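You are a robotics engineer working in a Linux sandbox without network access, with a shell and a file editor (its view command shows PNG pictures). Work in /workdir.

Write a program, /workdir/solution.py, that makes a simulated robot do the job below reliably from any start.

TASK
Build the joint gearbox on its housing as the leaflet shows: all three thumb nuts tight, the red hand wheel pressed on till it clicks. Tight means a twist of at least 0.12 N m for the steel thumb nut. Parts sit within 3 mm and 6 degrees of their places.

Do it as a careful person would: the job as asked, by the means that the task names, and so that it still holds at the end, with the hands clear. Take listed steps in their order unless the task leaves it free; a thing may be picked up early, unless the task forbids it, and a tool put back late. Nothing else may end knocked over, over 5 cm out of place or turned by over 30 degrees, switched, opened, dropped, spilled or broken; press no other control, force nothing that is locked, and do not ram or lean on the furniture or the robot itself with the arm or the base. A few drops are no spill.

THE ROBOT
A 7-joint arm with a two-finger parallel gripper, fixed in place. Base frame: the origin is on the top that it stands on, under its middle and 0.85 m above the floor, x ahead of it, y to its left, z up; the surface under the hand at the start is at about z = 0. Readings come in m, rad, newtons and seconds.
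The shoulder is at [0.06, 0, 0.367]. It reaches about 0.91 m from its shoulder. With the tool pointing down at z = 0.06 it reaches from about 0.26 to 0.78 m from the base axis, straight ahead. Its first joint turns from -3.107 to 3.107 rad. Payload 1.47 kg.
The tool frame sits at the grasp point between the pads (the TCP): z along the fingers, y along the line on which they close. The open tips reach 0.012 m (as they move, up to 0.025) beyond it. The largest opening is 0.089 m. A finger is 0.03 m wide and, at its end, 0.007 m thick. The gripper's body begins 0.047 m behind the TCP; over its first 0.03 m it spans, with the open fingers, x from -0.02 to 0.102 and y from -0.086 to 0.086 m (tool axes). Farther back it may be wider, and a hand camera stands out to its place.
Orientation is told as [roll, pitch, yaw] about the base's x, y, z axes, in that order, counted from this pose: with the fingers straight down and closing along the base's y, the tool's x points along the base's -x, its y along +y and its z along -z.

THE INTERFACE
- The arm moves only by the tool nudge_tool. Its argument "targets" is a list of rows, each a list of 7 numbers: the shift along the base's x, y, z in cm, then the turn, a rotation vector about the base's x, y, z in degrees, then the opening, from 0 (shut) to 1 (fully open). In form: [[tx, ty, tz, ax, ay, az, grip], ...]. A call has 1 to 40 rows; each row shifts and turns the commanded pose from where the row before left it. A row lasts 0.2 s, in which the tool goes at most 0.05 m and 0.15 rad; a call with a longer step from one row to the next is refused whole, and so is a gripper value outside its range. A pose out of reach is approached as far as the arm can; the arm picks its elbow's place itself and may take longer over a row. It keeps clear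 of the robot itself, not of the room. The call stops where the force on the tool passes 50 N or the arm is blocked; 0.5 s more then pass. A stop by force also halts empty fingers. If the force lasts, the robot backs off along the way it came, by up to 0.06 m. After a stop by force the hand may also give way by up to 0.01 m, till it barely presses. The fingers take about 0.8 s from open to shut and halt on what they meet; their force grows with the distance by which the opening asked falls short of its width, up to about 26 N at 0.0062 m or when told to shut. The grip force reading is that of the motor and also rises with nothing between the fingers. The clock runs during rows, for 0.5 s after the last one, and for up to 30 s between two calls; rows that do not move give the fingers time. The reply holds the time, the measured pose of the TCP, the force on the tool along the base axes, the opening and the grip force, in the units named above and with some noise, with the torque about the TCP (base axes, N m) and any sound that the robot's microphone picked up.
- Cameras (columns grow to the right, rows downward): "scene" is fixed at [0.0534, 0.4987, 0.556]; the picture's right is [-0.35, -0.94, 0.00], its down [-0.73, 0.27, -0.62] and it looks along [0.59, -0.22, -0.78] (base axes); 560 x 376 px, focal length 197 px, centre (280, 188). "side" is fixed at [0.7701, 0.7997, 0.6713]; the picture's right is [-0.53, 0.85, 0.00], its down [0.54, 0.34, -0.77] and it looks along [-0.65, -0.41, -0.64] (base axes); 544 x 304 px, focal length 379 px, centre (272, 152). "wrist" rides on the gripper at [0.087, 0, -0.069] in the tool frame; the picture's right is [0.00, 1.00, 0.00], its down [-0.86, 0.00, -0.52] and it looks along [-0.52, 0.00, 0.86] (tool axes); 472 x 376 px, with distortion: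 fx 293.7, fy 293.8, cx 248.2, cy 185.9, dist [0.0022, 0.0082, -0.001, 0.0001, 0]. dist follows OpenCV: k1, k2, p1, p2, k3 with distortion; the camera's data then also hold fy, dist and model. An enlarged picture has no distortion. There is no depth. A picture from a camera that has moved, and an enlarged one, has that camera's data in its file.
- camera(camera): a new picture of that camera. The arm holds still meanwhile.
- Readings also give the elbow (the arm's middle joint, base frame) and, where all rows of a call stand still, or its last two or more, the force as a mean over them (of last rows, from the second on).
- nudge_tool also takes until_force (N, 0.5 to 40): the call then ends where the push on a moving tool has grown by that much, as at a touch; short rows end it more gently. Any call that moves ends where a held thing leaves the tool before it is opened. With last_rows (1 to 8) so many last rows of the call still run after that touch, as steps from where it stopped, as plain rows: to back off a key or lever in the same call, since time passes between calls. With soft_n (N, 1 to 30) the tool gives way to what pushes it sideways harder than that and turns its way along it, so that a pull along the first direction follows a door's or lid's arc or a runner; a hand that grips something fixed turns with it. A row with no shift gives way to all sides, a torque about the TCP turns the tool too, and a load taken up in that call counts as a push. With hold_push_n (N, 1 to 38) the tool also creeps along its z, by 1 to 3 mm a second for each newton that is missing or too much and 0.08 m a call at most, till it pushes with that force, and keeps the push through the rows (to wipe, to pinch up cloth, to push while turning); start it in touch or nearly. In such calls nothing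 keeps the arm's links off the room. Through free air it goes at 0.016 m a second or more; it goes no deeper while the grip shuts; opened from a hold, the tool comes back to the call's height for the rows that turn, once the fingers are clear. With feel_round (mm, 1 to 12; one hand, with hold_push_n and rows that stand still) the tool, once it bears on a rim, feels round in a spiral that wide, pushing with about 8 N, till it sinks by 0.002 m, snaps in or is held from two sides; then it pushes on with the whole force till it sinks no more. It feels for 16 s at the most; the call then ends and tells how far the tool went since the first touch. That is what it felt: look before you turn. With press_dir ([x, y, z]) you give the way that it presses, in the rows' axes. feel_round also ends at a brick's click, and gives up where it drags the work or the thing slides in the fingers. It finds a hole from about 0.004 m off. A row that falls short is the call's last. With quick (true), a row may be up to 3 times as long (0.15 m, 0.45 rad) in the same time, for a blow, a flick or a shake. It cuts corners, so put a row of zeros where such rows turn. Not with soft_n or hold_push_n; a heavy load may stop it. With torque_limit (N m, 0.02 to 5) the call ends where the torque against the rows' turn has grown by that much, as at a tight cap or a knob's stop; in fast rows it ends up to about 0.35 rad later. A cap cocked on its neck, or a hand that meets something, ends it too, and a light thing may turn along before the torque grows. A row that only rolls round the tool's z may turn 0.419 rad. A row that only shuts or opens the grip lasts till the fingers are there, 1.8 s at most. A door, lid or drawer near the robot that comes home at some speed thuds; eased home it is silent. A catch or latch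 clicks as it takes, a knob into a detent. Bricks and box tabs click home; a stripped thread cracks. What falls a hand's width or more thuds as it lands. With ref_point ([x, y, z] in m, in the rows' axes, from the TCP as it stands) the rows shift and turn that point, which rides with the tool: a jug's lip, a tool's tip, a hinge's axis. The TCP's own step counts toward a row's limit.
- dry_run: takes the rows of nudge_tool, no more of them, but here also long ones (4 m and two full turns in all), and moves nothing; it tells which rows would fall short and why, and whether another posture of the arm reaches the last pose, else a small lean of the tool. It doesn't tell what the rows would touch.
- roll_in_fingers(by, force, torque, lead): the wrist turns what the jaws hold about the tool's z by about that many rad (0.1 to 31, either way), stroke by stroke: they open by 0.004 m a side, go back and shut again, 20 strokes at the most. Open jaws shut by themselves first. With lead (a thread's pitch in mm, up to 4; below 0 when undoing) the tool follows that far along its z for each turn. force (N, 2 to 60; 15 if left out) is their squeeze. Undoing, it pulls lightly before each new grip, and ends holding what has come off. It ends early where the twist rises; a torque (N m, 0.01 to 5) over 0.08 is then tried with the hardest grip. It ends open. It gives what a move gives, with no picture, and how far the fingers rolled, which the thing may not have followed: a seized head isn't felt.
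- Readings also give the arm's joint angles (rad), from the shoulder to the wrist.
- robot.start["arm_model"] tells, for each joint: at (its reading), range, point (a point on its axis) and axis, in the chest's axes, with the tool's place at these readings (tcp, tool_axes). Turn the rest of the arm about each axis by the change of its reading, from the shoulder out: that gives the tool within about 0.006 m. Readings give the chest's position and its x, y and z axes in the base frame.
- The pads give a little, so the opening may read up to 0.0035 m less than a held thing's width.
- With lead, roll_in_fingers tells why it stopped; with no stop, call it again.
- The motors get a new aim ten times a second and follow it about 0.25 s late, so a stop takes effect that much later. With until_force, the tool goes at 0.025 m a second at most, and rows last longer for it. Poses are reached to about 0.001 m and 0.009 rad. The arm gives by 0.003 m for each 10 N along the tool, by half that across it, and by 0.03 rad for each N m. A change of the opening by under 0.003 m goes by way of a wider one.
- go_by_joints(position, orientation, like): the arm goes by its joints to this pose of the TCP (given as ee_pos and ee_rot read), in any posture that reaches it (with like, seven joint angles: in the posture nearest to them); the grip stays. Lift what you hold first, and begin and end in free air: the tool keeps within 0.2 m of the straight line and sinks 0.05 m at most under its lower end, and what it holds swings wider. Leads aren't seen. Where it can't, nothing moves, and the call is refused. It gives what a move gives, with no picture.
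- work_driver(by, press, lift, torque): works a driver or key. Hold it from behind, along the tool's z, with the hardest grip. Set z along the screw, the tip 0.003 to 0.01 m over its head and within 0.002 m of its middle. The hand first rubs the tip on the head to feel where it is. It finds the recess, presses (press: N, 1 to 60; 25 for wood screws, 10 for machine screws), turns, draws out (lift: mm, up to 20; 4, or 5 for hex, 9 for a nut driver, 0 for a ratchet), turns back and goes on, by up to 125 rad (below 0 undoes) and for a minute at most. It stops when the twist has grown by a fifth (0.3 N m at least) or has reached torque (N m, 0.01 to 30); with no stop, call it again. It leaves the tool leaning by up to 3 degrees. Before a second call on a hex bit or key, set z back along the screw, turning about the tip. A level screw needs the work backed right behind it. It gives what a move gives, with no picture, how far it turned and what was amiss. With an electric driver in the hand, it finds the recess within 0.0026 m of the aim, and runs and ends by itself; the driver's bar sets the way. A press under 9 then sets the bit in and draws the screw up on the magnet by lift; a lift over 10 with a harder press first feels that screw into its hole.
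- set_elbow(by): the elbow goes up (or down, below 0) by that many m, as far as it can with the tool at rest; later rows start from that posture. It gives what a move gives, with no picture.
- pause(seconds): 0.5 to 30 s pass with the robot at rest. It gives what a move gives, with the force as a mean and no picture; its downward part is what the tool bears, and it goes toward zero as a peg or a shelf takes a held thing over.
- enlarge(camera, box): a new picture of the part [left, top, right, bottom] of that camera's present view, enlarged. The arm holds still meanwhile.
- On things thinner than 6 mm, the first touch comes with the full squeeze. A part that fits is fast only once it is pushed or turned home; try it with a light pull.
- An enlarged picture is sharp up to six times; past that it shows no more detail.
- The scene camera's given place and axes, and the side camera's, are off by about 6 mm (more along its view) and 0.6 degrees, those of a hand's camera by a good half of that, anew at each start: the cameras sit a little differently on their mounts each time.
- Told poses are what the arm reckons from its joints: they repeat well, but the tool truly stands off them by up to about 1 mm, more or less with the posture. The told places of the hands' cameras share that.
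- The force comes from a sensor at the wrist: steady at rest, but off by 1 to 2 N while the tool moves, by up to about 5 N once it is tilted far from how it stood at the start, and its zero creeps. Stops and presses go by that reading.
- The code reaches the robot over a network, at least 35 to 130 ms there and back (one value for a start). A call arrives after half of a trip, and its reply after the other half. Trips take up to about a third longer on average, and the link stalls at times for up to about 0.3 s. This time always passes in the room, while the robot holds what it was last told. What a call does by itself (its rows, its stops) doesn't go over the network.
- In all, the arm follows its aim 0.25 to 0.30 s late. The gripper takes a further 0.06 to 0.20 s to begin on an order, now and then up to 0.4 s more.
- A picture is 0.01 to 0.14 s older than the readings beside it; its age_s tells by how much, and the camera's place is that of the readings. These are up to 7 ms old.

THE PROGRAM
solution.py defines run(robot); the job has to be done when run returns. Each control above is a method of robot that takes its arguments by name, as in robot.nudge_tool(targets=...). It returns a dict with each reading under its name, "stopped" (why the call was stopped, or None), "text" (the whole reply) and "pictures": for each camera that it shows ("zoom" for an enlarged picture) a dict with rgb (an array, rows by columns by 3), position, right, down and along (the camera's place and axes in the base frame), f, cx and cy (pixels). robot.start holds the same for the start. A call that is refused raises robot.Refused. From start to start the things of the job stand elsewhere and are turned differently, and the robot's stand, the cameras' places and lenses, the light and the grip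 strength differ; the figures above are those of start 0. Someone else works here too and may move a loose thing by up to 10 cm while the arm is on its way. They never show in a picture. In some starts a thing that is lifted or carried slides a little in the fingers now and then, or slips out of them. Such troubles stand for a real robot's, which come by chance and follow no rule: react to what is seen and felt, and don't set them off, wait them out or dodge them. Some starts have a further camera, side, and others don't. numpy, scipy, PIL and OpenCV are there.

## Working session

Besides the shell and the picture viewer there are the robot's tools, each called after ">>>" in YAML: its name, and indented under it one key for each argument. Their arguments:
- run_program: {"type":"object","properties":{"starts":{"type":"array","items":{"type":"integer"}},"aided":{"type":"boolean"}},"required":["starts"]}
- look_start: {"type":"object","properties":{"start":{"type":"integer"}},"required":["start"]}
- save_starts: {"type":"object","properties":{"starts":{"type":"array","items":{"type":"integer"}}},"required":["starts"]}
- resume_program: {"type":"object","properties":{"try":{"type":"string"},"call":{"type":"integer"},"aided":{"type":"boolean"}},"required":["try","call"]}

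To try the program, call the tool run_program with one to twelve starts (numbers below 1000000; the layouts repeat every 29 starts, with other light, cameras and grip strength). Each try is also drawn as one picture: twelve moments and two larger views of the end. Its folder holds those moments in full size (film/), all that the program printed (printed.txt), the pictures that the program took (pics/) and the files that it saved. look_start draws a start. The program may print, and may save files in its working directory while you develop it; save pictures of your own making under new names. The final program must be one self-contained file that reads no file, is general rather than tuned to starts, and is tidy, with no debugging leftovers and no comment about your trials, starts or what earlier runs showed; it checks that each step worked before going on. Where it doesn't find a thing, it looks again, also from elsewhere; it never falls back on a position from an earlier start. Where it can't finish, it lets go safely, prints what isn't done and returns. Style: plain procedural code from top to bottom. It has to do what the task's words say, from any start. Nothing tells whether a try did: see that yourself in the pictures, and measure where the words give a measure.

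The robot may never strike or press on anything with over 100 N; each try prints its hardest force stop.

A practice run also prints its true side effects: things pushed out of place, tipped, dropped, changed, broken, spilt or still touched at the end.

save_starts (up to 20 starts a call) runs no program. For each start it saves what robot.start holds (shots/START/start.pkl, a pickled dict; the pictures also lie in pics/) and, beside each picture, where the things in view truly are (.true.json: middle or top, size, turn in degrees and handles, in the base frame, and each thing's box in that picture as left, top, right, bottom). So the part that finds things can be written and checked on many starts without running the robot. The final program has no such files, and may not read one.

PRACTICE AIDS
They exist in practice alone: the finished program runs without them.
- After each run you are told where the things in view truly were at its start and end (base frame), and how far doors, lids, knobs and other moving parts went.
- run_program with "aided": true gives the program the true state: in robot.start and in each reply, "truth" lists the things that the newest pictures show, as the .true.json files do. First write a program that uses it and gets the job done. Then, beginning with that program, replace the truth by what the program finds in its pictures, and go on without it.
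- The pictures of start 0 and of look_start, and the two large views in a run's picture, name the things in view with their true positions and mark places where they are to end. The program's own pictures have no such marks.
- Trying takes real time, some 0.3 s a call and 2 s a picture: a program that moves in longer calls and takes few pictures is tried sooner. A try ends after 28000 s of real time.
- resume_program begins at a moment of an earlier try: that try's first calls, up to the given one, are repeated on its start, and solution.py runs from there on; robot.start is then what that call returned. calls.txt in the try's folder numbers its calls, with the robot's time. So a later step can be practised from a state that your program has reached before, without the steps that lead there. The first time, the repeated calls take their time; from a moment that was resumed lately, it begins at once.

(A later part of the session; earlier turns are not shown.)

```bash
cd /workdir && cat dev/l_hand.py
```

```text
# ---------------------------------------------------------------- close looks

def span_of(kind):
    return 1.15 * np.hypot(2 * radius_of(kind), height_of(kind)) + 0.012


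def edges_among(thing):
    """The function that tells which edges of a thing show past the things round it."""
    return edges_for(thing["kind"], [other for other in world["fixed"][:1] + world["parts"]
                                     if other is not thing and distance(other["pose"], thing["pose"]) < 0.13])


def best_fit(part, starts, view, slack, slack_axes=np.eye(3)):
    """Fits a part to a view from several poses, the first by choice. Returns the best fit and its score."""
    fits = [fit(edges_among(part), start, [view], np.array([2.5, 1.5, 1, 0.6, 0.5]) * MM, slack, slack_axes,
                Z * height_of(part["kind"]) / 2) for start in starts]
    return max(fits, key=lambda entry: entry[1] + 0.03 * (entry is fits[0]))


def leg_evidence(flange, frame, view, angles):
    """How well the flange's thin, shiny legs show in a view, for a pose of it turned by each of the angles."""
    tones, evidence = np.sqrt(cv2.GaussianBlur(view["rgb"].astype(np.float32).mean(2), (0, 0), 0.7) + 4), []
    for angle in angles:
        edges = edges_among(flange)(frame @ spun(angle), view)
        edges[:, 2] = edges[:, 2].clip(MM)  # their ends are chamfered
        _, pixels, normals, _ = edge_pixels(view, frame @ spun(angle), edges[edges[:, 2] < 17.5 * MM])
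        evidence.append(0)
        if len(pixels):
            places = pixels[:, None] + np.array([-3.6, -1.2, 1.2, 3.6])[:, None] * normals[:, None]
            sideways = normals[:, None, ::-1] * [1, -1]
            profile = np.mean([sample(tones, places + k * sideways) for k in range(-3, 4)], 0)
            evidence[-1] = (np.minimum(np.abs(profile @ [1, -3, 3, -1]) / 1.2, 1) - 0.2).sum() / np.sqrt(len(pixels))
    return np.array(evidence)


def turned_by_legs(flange, frame, view, most):
    """A pose of the flange, turned by at most so much to where its legs show clearly in a view."""
    angles = np.arange(-most, most + 0.1 * DEG, 0.5 * DEG)
    evidence = leg_evidence(flange, frame, view, angles)
    if "robot" in arm: log("  legs %.1f %.1f" % (evidence.max(), angles[evidence.argmax()] / DEG))  # DEV
    return frame @ spun(angles[evidence.argmax()]) if evidence.max() > 2.5 else frame


def sight_legs(flange):
    """Looks under the flange from two sides, to see how it is turned."""
    middle, angles, evidence = middle_of(flange), np.arange(-45, 45, 0.5) * DEG, []
    inward = world["housing"][:3, 3] - middle
    for side in radial(np.arctan2(inward[1], inward[0]) + np.array([20, -20, 60, -60, 110, -110, 180]) * DEG):
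        for _ in viewpoints([middle + 0.19 * side + Z * 0.18], -unit(side + Z)):
            view = close_up(middle, span_of("flange"))
            found, score = best_fit(flange, [flange["pose"]], view, LEVEL)
            if score > 0.5:
                found = found @ spun(heading(inverse(found) @ flange["pose"]))
                evidence.append(leg_evidence(flange, found, view, angles))
                log("  legs %.1f %.1f side %.2f" % (evidence[-1].max(), angles[evidence[-1].argmax()] / DEG, score))  # DEV
            snap("side_flange", view, [(edges_among(flange), found)])  # DEV
        if len(evidence) == 2:
            break
    if evidence:
        flange["pose"] = flange["pose"] @ spun(angles[sum(evidence).argmax()])


def look_closely(part):
    """Corrects the pose of a loose part from where the hand hovers. Tells whether the part may be there."""
    if out_of_sight(part, arm["tool"][None])[0]:
        return True
    kind, frame = part["kind"], part["pose"]
    view = close_up(middle_of(part), span_of(kind))
    tilt = 1e-5 if abs(frame[2, 2]) > 0.9999 else 2 * DEG
    starts = [frame] + [shifted(frame, shift) for shift in 3 * MM * radial(around(6))]
    found, score = best_fit(part, starts, view, [5 * MM, 5 * MM, 1e-6, tilt, tilt, 10 * DEG])
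    colour = 1 if kind in GREY else colour_overlap(kind, found, [cut_out(view, kind, middle_of(part))])
    log(" close", kind, "%.2f %.2f" % (score, colour), (found - frame)[:3, 3] * 1e3, twist_between(frame, found) / DEG)  # DEV
    snap("close_" + kind, view, [(edges_among(part), found)])  # DEV
    if score < 0.5 or colour < 0.4 and score < 0.75:
        return False
    if kind == "flange":
        found = turned_by_legs(part, found, view, 45 * DEG)
    part["pose"] = right_way_round(kind, found, [view]) if kind == "wheel" else found
    return True


def measure_hold():
    """Looks how the part sits between the fingers, where it may have slid. Tells whether it could be made out."""
    if not holding():
        return False
    part = arm["held"]
    view = close_up(middle_of(part), span_of(part["kind"]) + 8 * MM)
    up, across = way_up(arm["tool"]), arm["tool"][:3, 1]
    pinch = apply(arm["tool"], Z * (fingertip(arm["width"]) - 5 * MM))
    starts = [pose(pinch - up * slide * MM, turn(across * swivel * DEG)) @ shifted(part["pose"], -pinch)
              for swivel in (0, -12, 12) for slide in (0, -4, 4, 8, 12)]
    found, score = best_fit(part, starts, view, [0.3 * MM, 0.3 * MM, 1.5 * MM, 1 * DEG, 4 * DEG, 2 * DEG],
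                            np.column_stack([np.cross(across, up), across, up]))
    log(" hold", part["kind"], "%.2f" % score, (middle_of({**part, "pose": found}) - middle_of(part)) @ np.column_stack([np.cross(across, up), across, up]) * 1e3, twist_between(part["pose"], found) @ np.column_stack([np.cross(across, up), across, up]) / DEG, "w %.1f" % (arm["width"] * 1e3))  # DEV
    snap("hold_" + part["kind"], view, [(edges_among(part), found)])  # DEV
    if part["kind"] == "flange":
        found = found @ spun(heading(inverse(found) @ part["pose"]))
        if (found - world["housing"])[2, 3] > 0.04:
            found = turned_by_legs(part, found, view, 5 * DEG)
    if score > 0.5:
        part["pose"], arm["hold"] = found, inverse(arm["tool"]) @ found
    return score > 0.5


def refit(part, view):
    """Corrects where a part stands on the housing, within its play."""
    found, score = best_fit(part, [part["pose"]], view, [MM, MM, 1e-6, 1e-6, 1e-6, 5 * DEG])
    if score > 0.5:
        part["pose"] = found


def sight_housing():
    """Measures the housing and what is on it from here, since the arm errs a little differently in each posture."""
    known = world["housing"]
    view = close_up(apply(known, Z * 0.02), 0.15)
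    edges = []
    for thing in world["fixed"][:1] + built("roller", "ring"):
        own, local = edges_among(thing)(thing["pose"], view), inverse(known) @ thing["pose"]
        edges.append(np.hstack([apply(local, own[:, :3]), own[:, 3:] @ local[:3, :3].T]))
    found, score = fit(lambda *_: np.vstack(edges), known, [view], np.array([3, 2, 1.2, 0.8, 0.5, 0.5]) * MM,
                       [2 * MM, 2 * MM, 0.5 * MM, 1e-6, 1e-6, 0.5 * DEG])
    if score > 0.5:
        for thing in world["fixed"][:1] + built():
            thing["pose"] = found @ inverse(known) @ thing["pose"]
        world["housing"] = found
        if all(distance(flange["pose"], found) > 0.07 for flange in built("flange") + loose("flange")):
            for part in built("shaft", "bearing", "disc"):
                refit(part, view)
    log("  sight %.2f" % score, (found - known)[:3, 3] * 1e3, "z %.1f yaw %.2f" % (found[2, 3] * 1e3, heading(found) / DEG), *["%s %s %.1f" % (p["kind"][0], (inverse(found) @ p["pose"])[:2, 3] * 1e3, misfit(p) if p["kind"] == "disc" else heading(inverse(found) @ p["pose"]) / DEG) for p in built("shaft", "bearing", "disc")])  # DEV
    snap("sight", view, [(lambda *_: np.vstack(edges), found)] + [(edges_among(p), p["pose"]) for p in built("shaft", "bearing", "disc")])  # DEV
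    return view


def inspect(part):
    """Looks, from other sides too if need be, how a part sits over its seat. Tells whether it is there."""
    for wrist in (None, -1.5, 1.5):
        if wrist is None or stand_over(seat_for(part)[:3, 3] * [1, 1, 0] + Z * 0.15, wrist):
            sight_housing()
            seat = pose(seat_for(part)[:3, 3]) @ spun(heading(part["pose"]))
            view = close_up(apply(seat, Z * (height_of(part["kind"]) / 2 + 6 * MM)), span_of(part["kind"]) + 0.012)
            found, score = best_fit(part, [shifted(seat, Z * height * MM) for height in range(0, 22, 3)], view,
                                    [0.3 * MM, 0.3 * MM, 3 * MM, 1 * DEG, 1 * DEG, 10 * DEG])
            log(" seat", part["kind"], "%.2f" % score, (found - seat)[:3, 3] * 1e3, twist_between(seat, found) / DEG, "misfit %.1f" % (misfit({**part, "pose": found}) * (part["kind"] == "disc")))  # DEV
            snap("seat_" + part["kind"], view, [(edges_among(part), found)])  # DEV
            if score > 0.58:
                part["pose"] = found
                return True
    return False


def find_dropped(part):
    """Finds a part that has left the hand before its time; it may have fallen onto its seat."""
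    due = part["kind"] == steps_left()[0]
    if not (due and np.hypot(*(part["pose"] - seat_for(part))[:2, 3]) < 0.01 and inspect(part)):
        find_again(part)


def misfit(disc):
    """How far the disc is in the rollers' way; one is as much as may be."""
    lobes = apply(inverse(world["housing"]) @ disc["pose"], rim(0, 0, DISC_RADIUS, 0.01, 720)[:, :3])[:, :2] / MM
    return (7.6 - cKDTree(lobes).query(PINS)[0].min()) / 0.65


def cam_angle(shaft):
    """Looks how far the shaft's cam is turned from the way that the leaflet shows. Returns None if it doesn't show."""
    view = close_up(apply(shaft["pose"], Z * 0.024), 0.052)
    tones = np.sqrt(cv2.GaussianBlur(view["rgb"].astype(np.float32), (0, 0), 0.7) + 4)
    view["tones"] = tones[..., :1] - tones[..., 1:]  # only the edges of red things count
    found, score = best_spin("shaft", shaft["pose"], [view], [MM, MM, 1e-6, 0.5 * DEG, 0.5 * DEG, 30 * DEG])
    log("  cam %.1f %.2f" % (heading(inverse(world["housing"]) @ found) / DEG, score), (inverse(world["housing"]) @ found)[:2, 3] * 1e3, found[:2, 2] / DEG)  # DEV
    snap("cam", view, [(edges_for("shaft"), found)])  # DEV
    if score < 0.4:
        return None
    shaft["pose"] = pose(found[:3, 3]) @ spun(heading(found))
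    return heading(inverse(world["housing"]) @ found)


# ---------------------------------------------------------------- handling a part

def stand_over(place, wrist):
    """Takes the hand, pointing down, to a place, with its wrist near an angle. Tells whether it got there."""
    tools = np.array([pose(place, turn(Z * angle) @ TOOL_DOWN) for angle in around(36)])
    costs, joints = pose_costs(tools, 0 * Z, arm["width"])
    best = (costs + 3 * np.abs(joints[:, 6] - wrist)).argmin()
    return costs[best] < np.inf and travel(tools[best], joints[best]) and glide(tools[best])


def holding():
    """Whether a part is between the fingers; its pose is brought up to date."""
    if arm["held"]:
        arm["held"]["pose"] = arm["tool"] @ arm["hold"]
        if arm["width"] < 5 * MM:
            arm["held"] = None
    return bool(arm["held"])


def let_go(rise=HOVER):
    """Opens the fingers a little and draws them up."""
    holding()
    arm["held"] = None
    set_fingers(max(arm["opening"], min(arm["width"] + PLAY, FULL_OPENING)))
    glide(shifted(arm["aim"], max(rise, HOVER) * way_up(arm["aim"])), speed=0.08, rest=1)


def take(part, way):
    """Goes to a part and closes the fingers on it. Tells whether the hand has it."""
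    planned, back = part["pose"], way["back"]
    world["failed ways"].append(way["tool"])
    set_fingers(way["opening"])
    if not (travel(shifted(way["tool"], back), way["joints"]) and glide(shifted(way["tool"], back))):
        return False
    if not look_closely(part):
        world["doubts"].append(planned)
        find_again(part)
        return False
    tool, leeway = part["pose"] @ inverse(way["hold"]), 6 * MM if part["replanned"] else 2.5 * MM
    if np.linalg.norm(apply(tool - way["tool"], Z * 0.02)) > leeway or np.linalg.norm(twist_between(tool, way["tool"])) > 40 * leeway:
        world["failed ways"].pop()
        part["replanned"] = True
        return False
    down = glide(shifted(tool, back)) and feel_to(tool)
    if down:
        set_fingers(0, rest=1)
    log(" grip %.1f of %.1f" % (arm["width"] * 1e3, way["width"] * 1e3), arm["force"], (arm["tool"] - tool)[:3, 3] * 1e3)  # DEV
    least = 8 * MM if way["tilts"] == LYING else way["width"] - 4.5 * MM
    if not (down and least < arm["width"] < way["width"] + 2.5 * MM):
        set_fingers(way["opening"])
        glide(shifted(tool, 2 * back), speed=0.08)
        part["missed"] = True
        find_again(part)
        return False
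    arm["held"], arm["hold"] = part, inverse(arm["tool"]) @ part["pose"]
    arm["hold"][1, 3] = way["hold"][1, 3]
    world["failed ways"].pop()
    return True


def lift(back=Z * HOVER):
    """Draws the held part back; or, if it is over the housing, up off the pins and the shaft."""
    local = inverse(world["housing"]) @ arm["tool"] @ arm["hold"]
    if np.hypot(*local[:2, 3]) < FLOOR_RADIUS:
        back = Z * max(0.064 - local[2, 3], 0)
    glide(shifted(arm["aim"], back), speed=0.06)


def carry(goals, rise):
    """Brings the held part over the best of the goals, and returns that goal, or None."""
    for _ in range(3):
        if holding():
            cost, goal, joints = best_goal(arm["held"], arm["hold"], arm["width"], goals, rise, arm["joints"])
            if cost == np.inf:
                log("  no goal")  # DEV
                break
            above = shifted(goal @ inverse(arm["hold"]), Z * rise)
            if travel(above, joints) and glide(above) and holding():
                return goal
            goals = goals[np.abs(goals - goal).max((1, 2)) > 1e-9]
    return None


def set_down(part, tilts):
    """Sets the held part down on open ground, or else right under the hand."""
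    kind = part["kind"]
    spots = [spot + Z * 4 * MM for spot in free_spots(part)]  # if the part has slid, the fingers may touch down first
    goal = carry(resting_poses(kind, arm["hold"], spots, tilts), HOVER - 4 * MM)
    if goal is not None:
        if glide(shifted(arm["aim"], -Z * (HOVER - 0.01)), until_force=6):
            glide(shifted(arm["aim"], -Z * 0.016), speed=0.008, until_force=3)
    elif holding():
        glide(shifted(arm["aim"], -Z * arm["aim"][2, 3]), speed=0.02, until_force=4)
    let_go()
    part["detours"] += 1
    if goal is None:
        find_dropped(part)
    elif tilts == LYING:
        find_again(part, 0.07)
    else:
        place = part["pose"][:3, 3]
        part["pose"] = pose([*place[:2], level_under(place)], turn_onto(goal[:3, 2], Z) @ goal[:3, :3])


def lower(part, seat, height):
    """Lowers the held part to a height over its seat, or till it meets something. Returns how high it is then."""
    outward = unit((seat - world["housing"])[:3, 3] * [1, 1, 0])
    seated = seat @ inverse(arm["hold"])

    def tool_at(level):
        return shifted(seated, Z * level + outward * MM * np.interp(level / MM, *SWERVES.get(part["kind"], ([0], [0]))))

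    level = (arm["tool"] @ arm["hold"] - seat)[2, 3]
    glide(tool_at(level))
    levels = np.linspace(level, height - 0.5 * MM, int(abs(level - height) / (2.2 * MM)) + 2)
    if not send([tool_at(level) for level in levels[1:]], until_force=8) and holding():
        arm["aim"] = tool_at((arm["tool"] - seated)[2, 3])
    log("  over %.1f" % ((arm["tool"] - seated)[2, 3] * 1e3), (arm["tool"] - seated)[:2, 3] * 1e3, arm["force"])  # DEV
    return (arm["tool"] - seated)[2, 3]


def put_on(part, height):
    """Brings the held part down to a height over its seat, feeling for the way where it catches. Tells if it did."""
    for feeling in (0, 2, 3):
        enough = max(release_heights(part["kind"])) + (4 if feeling else 2) * MM
        if not measure_hold():
            return False
        sight_housing()
        seat = seat_for(part)
        level = lower(part, seat, height)
        if part["kind"] == "flange" and level < 12 * MM:  # its legs stand on the disc, unless they have found the holes
            for angle in np.array([1.5, -1.5, 3, -3]) * (1 + feeling) * DEG:
                if level > enough and holding():
                    glide(shifted(arm["aim"], Z * 3 * MM))
                    level = lower(part, seat @ spun(angle), height)
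        elif level > enough and feeling and holding():
            glide(arm["aim"], hold_push_n=8, feel_round=feeling, press_dir=[0, 0, -1])
            level = (arm["tool"] @ arm["hold"] - seat)[2, 3]
            glide(shifted(arm["aim"], Z * 1.5 * MM))
            log("  felt %.1f" % (level * 1e3))  # DEV
        if level < enough:
            return holding()
        glide(shifted(arm["aim"], Z * 6 * MM), speed=0.04, rest=1)
    return False


def true_up(disc):
    """Shifts and turns the held disc on its seat till it is seen to leave room for all the rollers."""
    for attempt in range(12):
        view = sight_housing()
        disc["pose"] = pose([*middle_of(disc)[:2], world["housing"][2, 3]]) @ spun(heading(disc["pose"]))
        refit(disc, view)
        built("bearing")[0]["pose"] = disc["pose"]
        home = pose(apply(world["housing"], X * CAM), seat_for(disc)[:3, :3])
        log("  true up %.2f" % misfit(disc), (disc["pose"] - home)[:2, 3] * 1e3, twist_between(home, disc["pose"])[2:] / DEG, arm["force"])  # DEV
        if misfit(disc) < 0.4 + 0.04 * attempt:
            break
        glide(part_way(disc["pose"], home, 0.5 if attempt else 0.9) @ inverse(disc["pose"]) @ arm["aim"], rest=1)


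def set_cam(shaft):
    """Turns the shaft by its top till its cam points the way that the leaflet shows. Tells whether it does."""
    width = SHAPES["shaft"]["grips"][0, 1]
    hold = pose(Z * (height_of("shaft") + fingertip(width) - 0.012), turn(Z * np.pi) @ TOOL_DOWN)
    above = shifted(world["housing"] @ hold, Z * 0.025)
    set_fingers(width + 2 * PLAY)
    if not stand_over(above[:3, 3], postures([above])[0][0, 6]):
        return False
    above, angle = arm["aim"], None
    sight_housing()
    for _ in range(9):
        tool = pose(shaft["pose"][:3, 3] + hold[:3, 3], above[:3, :3])
        angle = cam_angle(shaft) if glide(tool, rest=1, until_force=8) else None
        if angle is None or abs(angle) < 2.5 * DEG:
            break
        set_fingers(0, rest=1)
        glide(tool @ spun(0.85 * np.clip(angle, -1, 1)), rest=1)
        set_fingers(width + 2 * PLAY)
    glide(above, speed=0.08, rest=1)
    return angle is not None and abs(angle) < 5 * DEG


def screw_down(nut):
    """Turns a nut down its stud, stroke by stroke. Tells whether it came tight."""
    width = 2 * radius_of("nut")
    reach = fingertip(width) + 4.5 * MM
    set_fingers(width + 8 * MM)
    if not stand_over(nut["pose"][:3, 3] + Z * (reach + 0.022), -2.75):
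        return False
    height, idle, tight = (nut["pose"] - seat_for(nut))[2, 3], [], False
    sight_housing()
    seat = seat_for(nut)

    def tool_at(level):
        return pose(seat[:3, 3] + Z * (reach + max(level, 0)), turn_onto(arm["aim"][:3, 2], -Z) @ arm["aim"][:3, :3])

    if glide(tool_at(height + 0.014)) and glide(tool_at(height), until_force=8):
        for stroke in range(int(height / (0.85 * MM)) + 4):
            if stroke:
                arm["opening"], tool = width + 8 * MM, tool_at(height - stroke * 0.9 * MM)
                back = np.linspace(0, 2.85 + min(arm["joints"][6], 2.8), 15)
                send([arm["aim"], *(tool @ spun(-angle) for angle in back)])
            idle.append(arm["twist"])
            arm["opening"], tool = 0, shifted(arm["aim"], -Z * 1.1 * MM)
            free = send([arm["aim"], *(tool @ spun(0.4 * row) for row in range(15))], torque_limit=0.15)
            twists = [arm["twist"] - np.mean(idle)]
            while (not free or twists[0] > 0.08) and len(twists) < 7 and not tight:
                glide(arm["aim"] @ spun(0.06))
                twists.append(arm["twist"] - np.mean(idle))
                tight = len(twists) > 3 and np.mean(twists[-3:]) > TIGHT
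            log("  stroke", stroke, "z %.1f j %.2f w %.1f" % ((arm["tool"] - seat)[2, 3] * 1e3 - reach * 1e3, arm["joints"][6], arm["width"] * 1e3), np.array(twists), arm["force"])  # DEV
            if tight:
                break
    set_fingers(width + 8 * MM)
    glide(shifted(arm["aim"], Z * HOVER), speed=0.08, rest=1)
    return tight


def clicked():
    return any("snap" in sound or "click" in sound for sound in arm["sounds"])


def press_home(wheel):
    """Presses the wheel on with the shut fingers, harder each time. Tells whether it has clicked."""
    if clicked():
        return True
    set_fingers(0)
    if stand_over(apply(wheel["pose"], Z * height_of("wheel")) + Z * (fingertip(0) + 0.012), arm["joints"][6]):
        above = arm["aim"]
        for force in (22, 30, 40):
            if not clicked():
                glide(shifted(above, -Z * 0.03), speed=0.006, until_force=force)
                glide(above, speed=0.05)
        glide(shifted(above, Z * 0.02))
    set_fingers(0.05, rest=1)
    return clicked()


# ---------------------------------------------------------------- the job

def accept(part):
    """Checks a part that was put on, makes it fast if it has to be, and counts it as built if it sits as it should."""
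    kind = part["kind"]
    fasten = {"nut": screw_down, "wheel": press_home}.get(kind)
    seen, fast = inspect(part), not fasten
    if seen and fasten and on_seat(part):
        fast = fasten(part)
        seen = inspect(part)
    if not seen:
        find_again(part)
    elif fast and on_seat(part, 1.8 * MM) and (kind != "disc" or misfit(part) < 1):
        seat = seat_for(part)
        level = pose([*middle_of(part)[:2], seat[2, 3]]) @ spun(heading(part["pose"]))
        part.update(built=True, pose=seat if COUNTS[kind] > 1 else level)


def sweep(part, way):
    """Pushes a part along with the shut fingers, and finds it again."""
    log("PUSH", apply(inverse(world["board"]), middle_of(part)) * 1e3, part["kind"], "%.0f,%.0f cost %.1f" % (*(way["push"] @ world["board"][:3, :2] * 1e3), way["cost"]))  # DEV
    above = shifted(way["tool"], Z * HOVER)
    set_fingers(0)
    if travel(above, way["joints"]) and glide(above):
        if feel_to(way["tool"]):
            feel_to(shifted(way["tool"], way["push"]))
            part["pose"] = shifted(part["pose"], (arm["tool"] - way["tool"])[:3, 3])
            glide(shifted(arm["aim"], -3 * MM * unit(way["push"])))
        glide(shifted(arm["aim"], Z * HOVER), speed=0.08)
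    part["missed"] = False
    find_again(part)


def move(part, way):
    """Takes a part in a planned way to its seat, or to open ground."""
    kind = part["kind"]
    log(kind.upper(), apply(inverse(world["board"]), middle_of(part)) * 1e3, "tilt %.0f" % (angle_between(part["pose"][:3, 2], Z) / DEG), "STAGE %.0f" % (way["tilts"][1] / DEG) if way["tilts"] else "", "lean %.0f slant %.0f cost %.1f" % (angle_between(way["hold"][:3, 2], -Z) / DEG, angle_between(way["tool"][:3, 2], -Z) / DEG, way["cost"]))  # DEV
    if not take(part, way):
        return
    arm["sounds"] = []
    goal = None if way["tilts"] else release_poses(part)[0]
    if way["tilts"] or not on_seat(part):
        lift(way["back"])
        if holding() and not way["tilts"]:
            goal = carry(release_poses(part), rise_of(kind))
    if goal is not None and put_on(part, (goal - seat_for(part))[2, 3]):
        if kind == "disc":
            true_up(part)
        let_go(rise_of(kind))
        accept(part)
    elif holding():
        if goal is not None:
            lift()
        set_down(part, way["tilts"] or upright_tilts(kind))
    else:
        log("  SLIPPED", middle_of(part) * 1e3)  # DEV
        let_go()
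        find_dropped(part)


def work_on(kind):
    """Makes one attempt at bringing a part of a kind to its place, or nearer to it."""
    keep_state(kind)  # DEV
    waiting = next((part for part in loose(kind) if on_seat(part)), None)
    if waiting and kind != "disc":
        if stand_over(waiting["pose"][:3, 3] * [1, 1, 0] + Z * 0.14, arm["joints"][6]):
            accept(waiting)
        if kind in ("nut", "wheel") or not any(part is waiting for part in loose(kind)):
            return
    if not loose(kind) and not search(kind):
        return
    if kind in ("bearing", "flange") and distance(loose(kind)[0]["pose"], world["housing"]) > 0.09:
        world["cam is set"] = set_cam(built("shaft")[0])
        if kind == "flange":
            sight_legs(loose(kind)[0])
    part, way = plan_next(kind)
    if part is None:
        log("NO PLAN", kind, [middle_of(p) for p in loose(kind)])  # DEV
        world["doubts"].append(loose(kind)[0]["pose"])
        find_again(loose(kind)[0], 0.08)
        return
    (sweep if "push" in way else move)(part, way)
    if kind == "roller" and any(on_seat(roller) for roller in loose(kind)):  # it hangs on the disc's rim
        built("disc")[0]["built"] = False


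def run(robot):
    robot = Counting(robot)  # DEV
    arm.update(robot=robot, model=robot.start["arm_model"], chest=np.array(robot.start["chest position"]), sounds=[],
               lens=as_view(robot.start["pictures"]["wrist"]), correction=np.eye(4), opening=FULL_OPENING, held=None)
    world.update({"parts": [], "failed ways": [], "doubts": []})
    note(robot.start)
    arm["mount"] = inverse(arm["tool"]) @ arm["lens"]["camera"]
    arm["shoulder"] = forward(arm["joints"])[1][0, 0]
    if survey() or survey():
        fewest, failures = len(steps_left()), 0
        while steps_left() and failures < 14:
            work_on(steps_left()[0])
            failures = 0 if len(steps_left()) < fewest else failures + 1
            fewest = min(fewest, len(steps_left()))
    glide(shifted(arm["aim"], Z * 0.06))
    keep_state("end")  # DEV
    print("Not done: " + ", ".join(steps_left()) if steps_left() else "The gearbox is built.")
```

```bash
cd /workdir && grep -l EXCEPTION runs/01*/log.txt; python3 - <<'E'
exec(open('dev/ed.py').read())
print(open('dev/ed.py').read())
E
python3 dev/t_odd.py 015_start{122,89,100,84,87,72,83,78,99,132} | cut -c1-900; grep -h "legs.*side" runs/015*/log.txt | cut -d'|' -f2 | tr '\n' ';'
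```

```text
def sub(f,a,b,n=1):
    s=open('/workdir/dev/'+f.removesuffix('.py')+'.py').read(); assert a in s,(f,a); open('/workdir/dev/'+f.removesuffix('.py')+'.py','w').write(s.replace(a,b) if n==0 else s.replace(a,b,n))
def between(f,a,b,new):
    s=open('/workdir/dev/'+f.removesuffix('.py')+'.py').read(); i=s.index(a); j=s.index(b,i) if b else len(s); open('/workdir/dev/'+f.removesuffix('.py')+'.py','w').write(s[:i]+new+s[j:])

== 015_start122 642|2324 19 moves
  367 ROLLER(36,334,6) t90 STAGE 90 l112 s23 c13.5 close.94 g13.9 LOOKED for roller [0.17 0.54 0 ] 0.07 4 ['r' 0.89 [166 541 25] 89]
== 015_start89 1042|3834 28 moves
  355 ROLLER(63,321,10) t0 l30 s30 c4.3 close.91 g14.0 h.97(2,0,-0|-0,-14,-0) o-0.1 seat.98:0.3
  456 NUT(46,263,25) t0 l0 s0 c0.4 close.89 g21.8 h.90 o6.3 seat.89:6.3 s6:-6,6,4,6,10,11,12 s7:-12,20,27,30 seat.87:-0.0
  508 NUT(98,321,7) t0 l30 s30 c5.3 close.85 g21.5 h.86(-2,-0,-3|0,18,-0) o10.8 h.89 o9.9 seat.22:13.2 seat.24:7.2 seat.24:1.4 LOOKED for nut [0.24 0.46 0 ] 0.13 4 ['n' 0.71 [215 468 37] 176]
  567 PUSH(-48,60,36) nut -40,0 c10.5 LOOKED for nut [0.18 0.47 0 ] 0.13 4 ['n' 0.71 [210 465 36] 179] NO PLAN nut [[0.21 0.46 0.04]] LOOKED for nut [0.21 0.46 0 ] 0.08 4 ['n' 0.59 [210 465 36] 179] NO PLAN nut [[0.21 0.46 0.04]] LOOKED for nut [0.21 0.46 0 ] 0.08 4 ['n' 0.49 [251 480 40] 96]
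  646 NUT(-13,72,40) t96 l68 s29 c2.7 close.36 LOOKED for nut [0.25 0.48 0 ] 0.13 4 ['n' 0.54 [252 482 48] 81]
  678 NUT(-12,73,48) t81 STAGE 90 l82 s1 c5.6 close.30 LOOKED for nut [0.25 0.48 0 ] 0.13 4 ['n' 0.47 [262 483 45] 79]
  710 NUT(-2,74,44) t79 STAGE 90 l82 s3 c5.6 close.41 LOOKED for nut [0.26 0.48 0 ] 0.13 4 ['n' 0.5 [288 387 64] 117]
  742 NUT(23,-21,64) t118 l53 s65 c8.4 close.30 LOOKED for nut [0.29 0.39 0 ] 0.13 4 ['n' 0.58 [263 481 57] 95]
  774 NUT(-1,72,57) t96 STAGE 90 l90 s6 c6.7 close.31 LOOKED for nut [0.26 0.48 0 ] 0.13 4 ['n' 0.47 [272 483 45] 80]
  806 NUT(8,74,44) t81 STAGE 90 l98 s17 c6.2 close.27 LOOKED for nut [0.27 0.48 0 ] 0.13 4 ['n' 0.51 [281 381 57] 87] NO PLAN nut [[0.28 0.38 0.06]] LOOKED for nut [0.28 0.38 0 ] 0.08 4 ['n' 0.56 [208 467 38] 108]
  861 NUT(-56,58,38) t108 STAGE 90 l105 s3 c5.4 close.59 g20.7 LOOKED for nut [0.16 0.54 0 ] 0.07 4 ['n' 0.73 [169 537 25] 179]
  896 PUSH(-95,128,25) nut -40,0 c10.7 LOOKED for nut [0.13 0.54 0 ] 0.13 4 ['n' 0.83 [114 545 7] 0]
== 015_start100 738|2574 22 moves
  187 BEARING(34,-115,24) t0 l0 s0 c0.6 close.86 g31.9 h.89 o12.3 h.96 o0.3 seat.93:0.2
  365 ROLLER(-87,377,10) t0 l23 s22 c3.0 close.89  TOUCHED known 18.6 mapped 15.5 [-98.84 379.15 43.01] g20.8(2,-9,26) LOOKED for roller [0.18 0.79 0 ] 0.13 4 ['r' 0.77 [177 787 10] 0]
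  403 ROLLER(-96,329,7) t88 l45 s43 c4.0 close.94 g13.9 h.99 o26.5 h.99 o18.2 seat.94:0.1
  428 PUSH(-87,378,10) roller -100,0 c6.4 LOOKED for roller [0.08 0.79 0 ] 0.13 4 ['r' 0.78 [ 81 789 10] 0]
  482 RING(54,-233,30) t0 l8 s7 c0.4 close.70 g26.4  SLIPPED [317.74 175.7 65.7 ] LOOKED for ring [0.32 0.18 0 ] 0.13 4 ['r' 0.93 [319 176 30] 0]
  586 NUT(111,40,25) t0 l0 s0 c0.4 close.80 g22.0 h.85 o14.0 h.84 o13.6 FELT6.7 seat.86:6.1 s6:-18,20,30,20 seat.89:-0.2
  640 NUT(-70,141,25) t0 l0 s0 c0.1 close.84 g22.0 h.83 o6.8 seat.87:5.9 s6:-6,31,26,25 seat.87:-0.0 cam-2.4 legs2.9:43.5 legs2.7:43.0
  699 FLANGE(-179,-20,19) t0 l0 s0 c0.4 close.79 legs1.6:45.0 g26.7 h.85 legs1.4:-0.5 o0.4 seat.89:0.9
== 015_start84 608|2120 18 moves
  372 ROLLER(-46,373,10) t0 l30 s30 c5.1  tight way -1.4 1 close.99 g13.6 h.98 o0.1 seat.99:-0.2
  561 FLANGE(-70,-254,37) t0 l22 s23 c1.5 close.91 legs2.9:1.5 g26.8 h.87 legs3.0:-1.5 o-0.0 seat.93:0.1
== 015_start87 712|2504 21 moves
  207 DISC(-68,-144,28) t0 l0 s0 c0.9 close.95 g40.7 h.91 o1.4 tu1.53 tu0.86 tu1.20 tu0.95 tu0.89 tu0.79 tu1.21 tu0.68 tu0.68 seat.90:-0.6 m1.2
  512 NUT(72,269,25) t0 l8 s8 c0.5 close.86 g21.1 h.89 o6.3 seat.91:6.1 s6:-6,3,4,8,10,14,17 s7:-12,18,22,23 seat.84:0.5
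  564 NUT(52,327,10) t90 STAGE 90 l112 s22 c9.6 close.92 g22.0 LOOKED for nut [0.16 0.54 0 ] 0.07 4 ['n' 0.83 [165 540 29] 89]
== 015_start72 793|2725 23 moves
  157 SHAFT(151,83,6) t91 STAGE 90 l90 s1 c6.3 close.88 g12.0 LOOKED for shaft [0.21 0.54 0 ] 0.07 4 ['s' 0.82 [206 540 25] 91]
  218 BEARING(120,-65,30) t28 l0 s28 c0.9 close.27 LOOKED for bearing [0.39 0.34 0 ] 0.13 4 ['b' 0.8 [385 343 24] 0] cam0.9
  278 DISC(-156,-49,20) t14 l0 s14 c0.7 close.88 g40.7 h.86 o10.8 h.87(-0,-0,0|1,3,-1) o0.2 tu0.82 tu0.79 tu0.76 tu0.75 tu1.63 tu0.95 tu0.94 tu1.01 tu1.81 tu1.28 tu1.23 tu1.15 seat.91:-0.2 m1.3
  327 DISC(3,0,47) t0 l0 s0 c0.4 close.91 g40.0 h.89 o-0.0 tu1.31 tu2.06 tu0.52 tu0.42 seat.92:-0.1 m1.4
  470 ROLLER(-166,95,10) t0 l0 s0 c0.7 close.96 g14.0 h.91 o17.1 seat.95:8.7
  573 RING(54,-234,30) t0 l0 s0 c0.5 close.85 g26.5(-1,0,2) h.94 o0.4 seat.94:0.1
  641 NUT(-94,323,7) t0 l22 s22 c1.6 close.81 g22.1 h.85 o6.6 seat.89:5.3 s6:-1,1,3,7,11,10,14 s7:-3,20,25,20 seat.87:0.2
  754 FLANGE(-70,-254,37) t0 l22 s22 c1.5 close.83 legs2.9:1.5 g26.9 h.85 legs3.6:-1.5 o-0.1 seat.91:0.4
== 015_start83 698|2416 20 moves
  152 SHAFT(171,177,7) t94 STAGE 90 l98 s4 c5.9 close.93 g12.0 LOOKED for shaft [0.26 0.44 0 ] 0.07 4 ['s' 0.8 [256 439 26] 94]
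  288 ROLLER(-104,-64,28) t0 l7 s8 c1.1 close.01 LOOKED for roller [0.16 0.24 0 ] 0.13 4 ['r' 0.84 [199 203 28] 0]
  466 RING(54,-234,30) t0 l0 s0 c0.5 close.95 g26.4(-1,-0,2) h.95 o-0.0 seat.97:0.3
  533 NUT(35,228,25) t0 l0 s0 c0.2 close.87 g21.7 h.87 o6.7 seat.90:5.8 s6:-8,6,0,7,10,15,14 s7:-10,21,18,28 seat.86:0.1
  669 WHEEL(-145,72,9) t0 l15 s15 c2.2 close.83 g33.6 h.91 o1.2 seat.86:1.5 snap seat.85:0.2
== 015_start78 734|2745 22 moves
  153 SHAFT(-80,348,7) t93 STAGE 90 l112 s19 c7.2 close.73 g12.0 LOOKED for shaft [0.07 0.53 0 ] 0.07 4 ['s' 0.74 [ 76 529 7] 93]
  301 ROLLER(-144,-3,7) t86 l45 s41 c3.2 close.88 g14.1 h.81(-0,-0,-0|1,-6,0) o29.3 h.94 o18.0 seat.97:1.0
  325 ROLLER(98,234,28) t0 l0 s0 c0.9 close.79 g14.1 h.98 o17.6 seat.87:8.8
  449 ROLLER(-137,285,7) t88 STAGE 90 l90 s2 c6.1 close.88 g14.1 LOOKED for roller [0.08 0.53 0 ] 0.07 4 ['r' 0.74 [ 74 529 7] 89]
  483 ROLLER(-190,120,7) t89 l38 s52 c3.7 close.95 g14.1 h.94(-0,0,1|-0,-3,-0) o19.7 seat.94:-0.0
  614 NUT(45,254,25) t0 l0 s0 c0.2 close.80 g22.1 h.81 o6.3 seat.85:6.2 s6:-7,21,30,22 seat.84:0.5 cam-5.8 cam-3.8 cam-0.2 legs2.7:0.0 legs3.0:-0.5
  682 FLANGE(-70,-254,37) t0 l22 s23 c1.5 close.83 legs2.6:1.5 g26.9 h.82 legs3.3:-0.0 o0.4 seat.89:0.6
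  706 WHEEL(-144,180,17) t36 l0 s36 c0.7 close.73 g33.9 h.89(-0,-0,-2|-0,0,0) o1.6 seat.88:1.5 snap seat.86:0.3
== 015_start99 696|2378 20 moves
  178 BEARING(141,-8,6) t0 l0 s0 c1.1 close.92 g31.9 h.96 o11.6 h.95 o-0.2 seat.93:0.3
  203 DISC(-68,-144,28) t0 l8 s8 c1.0 close.94 g40.8 h.92 o11.8 h.91 o8.6 FELT1.2 tu1.73 tu1.66 tu1.54 tu0.93 tu1.13 tu1.43 tu1.37 tu1.14 tu1.51 tu1.00 tu1.19 tu1.14 seat.92:-0.0 m1.4
  425 ROLLER(-20,320,7) t88 STAGE 90 l105 s17 c11.1 close.87 g13.9 LOOKED for roller [0.12 0.54 0 ] 0.07 4 ['r' 0.81 [112 539 25] 88]
  591 NUT(104,289,25) t0 l8 s8 c0.9 close.84 g21.1 h.85 o6.7 seat.89:6.2 s6:-10,12,6,1,13,14,3 s7:-14,22,31,31 seat.85:-0.2 cam2.3 legs5.2:0.0 legs4.1:0.0
  656 FLANGE(-136,48,27) t26 l0 s26 c1.1 close.83 legs1.6:-1.5 g27.6 h.87 legs2.3:1.0 o0.1 seat.93:0.4
== 015_start132 922|4442 25 moves
  298 ROLLER(32,182,28) t0 l0 s0 c0.7 close.96 g13.2 h.98(-0,0,-2|-0,-0,-0) o18.9 seat.89:0.2
  370 ROLLER(-139,176,7) t87 l30 s57 c3.0 close.96 g14.0 h.93 o27.4 h.92 o27.5 FELT0.4 seat.96:0.5
  433 NUT(72,190,25) t0 l0 s0 c0.4 close.83 g21.6 <oints allow a turn about the tool's z of: [2.618, -4.887] / stopp>  SLIPPED [572.08 102.83 79.7 ] LOOKED for nut [0.57 0.1 0 ] 0.13 4 ['n' 0.78 [603 129 29] 89]
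  519 NUT(69,207,28) t89 l68 s22 c3.3 close.87 g21.9 <oints allow a turn about the tool's z of: [2.618, -4.887] / stopp>  SLIPPED [509.25 115.79 79.67] LOOKED for nut [0.51 0.12 0 ] 0.13 4 ['n' 0.75 [515 144 25] 178]
  559 NUT(-55,380,7) t0 l52 s52 c4.6 close.81 g21.6 h.79(-2,0,-4|-1,9,0) o9.9 h.84 o6.1 seat.88:1.8 seat.86:0.2 seat.87:0.2 s0:-6,6,8,13,15,18 seat.82:0.5
  630 PUSH(-3,156,25) nut -130,0 c8.0  TOUCHED known 7.6 mapped 179.6 [-51.36 176.71 51.63] LOOKED for nut [0.45 0.21 0 ] 0.13 4 ['n' 0.75 [450 186 25] 178]
  665 PUSH(-79,140,25) nut -70,0 c7.1 LOOKED for nut [0.4 0.23 0 ] 0.13 4 ['n' 0.78 [405 227 11] 90]
  700 NUT(-139,137,10) t90 STAGE 90 l90 s0 c5.0 close.81 g21.9 <oints allow a turn about the tool's z of: [2.443, -4.887] / stopp> LOOKED for nut [0.6 0.11 0 ] 0.13 4 ['n' 0.74 [546 161 31] 136]
  740 NUT(6,190,30) t137 STAGE 90 l112 s24 c9.4 close.70 g21.9 LOOKED for nut [0.6 0.11 0 ] 0.07 4 ['n' 0.8 [598 109 29] 88]
  774 NUT(79,190,28) t89 l68 s21 c2.9 close.84 g21.9 h.74(-0,0,1|-0,-3,-0) o14.6 h.75 o14.8 FELT7.9 seat.92:6.5 s6:-11,20,19,25 seat.89:-0.1 cam0.7 legs3.2:34.0 legs3.5:33.5
  861 WHEEL(149,50,16) t89 STAGE 90 l89 s0 c7.1 close.90 g36.5 LOOKED for wheel [0.6 0.11 0 ] 0.07 4 ['w' 0.89 [597 108 34] 89]
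2507   legs 2.9 43.5 side 0.81;2510   legs 2.7 43.0 side 0.83;2213   legs 3.6 -0.5 side 0.85;2217   legs 4.0 -0.5 side 0.89;4268   legs 3.2 34.0 side 0.81;4271   legs 3.5 33.5 side 0.87;2636   legs 3.3 -2.0 side 0.84;2639   legs 3.9 -0.5 side 0.86;2620   legs 2.7 0.0 side 0.81;2623   legs 3.0 -0.5 side 0.83;2317   legs 3.9 20.5 side 0.87;2320   legs 4.1 21.5 side 0.89;2036   legs 3.2 -42.0 side 0.80;2039   legs 3.7 -41.5 side 0.85;2406   legs 3.3 -21.5 side 0.78;2409   legs 3.8 -20.0 side 0.81;3730   legs 3.7 13.5 side 0.82;3733   legs 4.2 15.0 side 0.86;2304   legs 5.2 0.0 side 0.91;2308   legs 4.1 0.0 side 0.87;
```

```bash
cd /workdir && awk -F'|' '($1>=433 && $1<=445)||($1>=519&&$1<=532)||($1>=700&&$1<=715)' runs/015_start132/log.txt | cut -c1-420; echo; awk -F'|' '($1>=508 && $1<=600)' runs/015_start89/log.txt | cut -c1-260; ls runs/015_start89/*.jpg | sed 's/.*\///' | awk '$1>="s0508" && $1<="s0870"' | tr '\n' ' '
```

```text
433|1373  seat ring 0.88 [-0.75  0.55 -0.21] [-0.12 -0.29 -0.25] misfit 0.0
433|1373 NUT [ 72.27 190.71  25.  ] tilt 0  lean 0 slant 0 cost 0.4
437|1377  close nut 0.83 0.81 [-0.8  -0.09 -0.  ] [-0. -0.  0.]
440|1383  grip 21.6 of 21.6 [-0.29 -0.11 -0.03] [ 0.12 -0.12  0.27]
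442|1388   send {} err [136.52  47.74 -57.8 ] F [ 0.4 -0.8  0.8] w 0.0 joints allow a turn about the tool's z of: [2.618, -4.887] / stopped in row 3: the held thing left the tool; the commanded pose is now the measured one
443|1389   SLIPPED [572.08 102.83  79.7 ]
519|1728  seat nut 0.84 [-0.41 -0.09  0.56] [-0.38 -0.4   0.17] misfit 0.0
519|1733 NUT [ 69.4  207.49  28.65] tilt 89  lean 68 slant 22 cost 3.3
523|1743  close nut 0.87 0.83 [-0.75 -0.35  0.04] [-0.27  0.16 -0.12]
526|1751  grip 21.9 of 21.6 [-0.18 -0.39  0.22] [ 0.45  0.16 -0.41]
528|1760   send {} err [ 95.97  33.32 -53.3 ] F [0.2 0.1 0.1] w 0.0 joints allow a turn about the tool's z of: [2.618, -4.887] / stopped in row 15: the held thing left the tool; the commanded pose is now the measured one
529|1761   rows [ 0.4   0.72  0.16  1.78 -0.68  1.26  1.53] [ 0.84  0.45  0.    2.36 -1.1   1.31 -0.32]
529|1761   SLIPPED [509.25 115.79  79.67]
700|3887   still [] 0
700|3894 LOOKED for nut [0.4  0.23 0.  ] 0.13 4 [('n', 0.78, array([405., 227.,  11.]), 90)]
700|3906 NUT [-139.84  137.72   10.79] tilt 90 STAGE 90 lean 90 slant 0 cost 5.0
704|3920  close nut 0.81 0.90 [-0.09  0.27  0.08] [ 0.44  0.45 -0.11]
707|3924  grip 21.9 of 21.6 [-0.47 -0.68 -0.45] [-0.08  0.07 -0.28]
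709|3929   send {} err [-2.21  0.26 -0.21] F [-0.6 -0.4 -0.4] w 0.0 joints allow a turn about the tool's z of: [2.443, -4.887] / stopped in row 8: the held thing left the tool; the commanded pose is now the measured one

508|1824  seat nut 0.87 [-0.   -0.06 -0.01] [ 0.33  0.11 -0.01] misfit 0.0
508|1826 NUT [ 98.5  321.39   7.  ] tilt 0  lean 30 slant 30 cost 5.3
512|1834  close nut 0.85 0.86 [ 0.6  0.5 -0. ] [-0.  0.  0.]
515|1842  grip 21.5 of 21.6 [-0.17 -0.2  -0.1 ] [-0.33 -0.51 -0.31]
519|1855  hold nut 0.86 [-2.36 -0.32 -2.96] [ 0.39 17.98 -0.42] w 20.7
520|1856   sight 0.81 [-0.39 -0.25  0.17] z 37.6 yaw -0.24 d [ 2.54 -0.01] 0.6 s [0.1 0.2] -1.7 b [ 3.04 -0.29] 90.2
522|1865   send {'until_force': 8} err [ 0.85 -0.34  5.33] F [ 0.2 -0.6  0. ] w 20.7 joints allow a turn about the tool's z of: [5.236, -2.269] / stopped in row 7: the force on the tool changed by as much as was asked; the commanded pose now lies on the row's 
522|1865   over 10.8 [ 0.85 -0.34] [ 0.2 -0.6  0. ]
524|1870  hold nut 0.89 [-0.08  0.07 -0.78] [-0.07  1.44  0.01] w 20.7
525|1871   sight 0.86 [0.15 0.15 0.17] z 37.8 yaw -0.18 d [2.56 0.03] 0.7 s [0.1 0.2] -1.7 b [ 3.04 -0.29] 90.2
527|1878   send {'until_force': 8} err [0.7  0.89 4.41] F [ 0.  -0.3  0.4] w 20.7 joints allow a turn about the tool's z of: [5.236, -2.269] / stopped in row 5: the force on the tool changed by as much as was asked; the commanded pose now lies on the row's lin
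527|1878   over 9.9 [0.7  0.89] [ 0.  -0.3  0.4]
530|1883   sight 0.87 [0.07 0.04 0.13] z 37.9 yaw -0.13 d [ 2.47 -0.  ] 0.7 s [0.04 0.01] -1.7 b [ 3.04 -0.29] 90.2
531|1884  seat nut 0.22 [-0.04  0.01 13.25] [-0.01  0.06  0.  ] misfit 0.0
534|1887   sight 0.88 [ 0.1  -0.32 -0.46] z 37.4 yaw -0.07 d [2.49 0.  ] 0.7 s [0.04 0.01] -1.7 b [ 3.04 -0.29] 90.2
535|1888  seat nut 0.24 [0.   0.03 7.24] [-0.04  0.05 -0.  ] misfit 0.0
538|1893   sight 0.94 [-0.68  0.35 -0.03] z 37.4 yaw -0.13 d [ 2.49 -0.06] 0.7 s [ 0.31 -0.01] -1.7 b [ 3.04 -0.29] 90.2
539|1894  seat nut 0.24 [0.06 0.15 1.42] [-0.2   0.09  0.02] misfit 0.0
567|1915   still [] 0
567|1925   BORE nut -113.4
567|1933 LOOKED for nut [0.24 0.46 0.  ] 0.13 4 [('n', 0.71, array([215., 468.,  37.]), 176)]
567|1995 PUSH [-48.83  60.04  36.63] nut -40,0 cost 10.5
s0508_seat_nut.jpg s0512_close_nut.jpg s0519_hold_nut.jpg s0520_sight.jpg s0524_hold_nut.jpg s0525_sight.jpg s0530_sight.jpg s0531_seat_nut.jpg s0534_sight.jpg s0535_seat_nut.jpg s0538_sight.jpg s0539_seat_nut.jpg s0650_close_nut.jpg s0682_close_nut.jpg s0714_close_nut.jpg s0746_close_nut.jpg s0778_close_nut.jpg s0810_close_nut.jpg s0866_close_nut.jpg 
```

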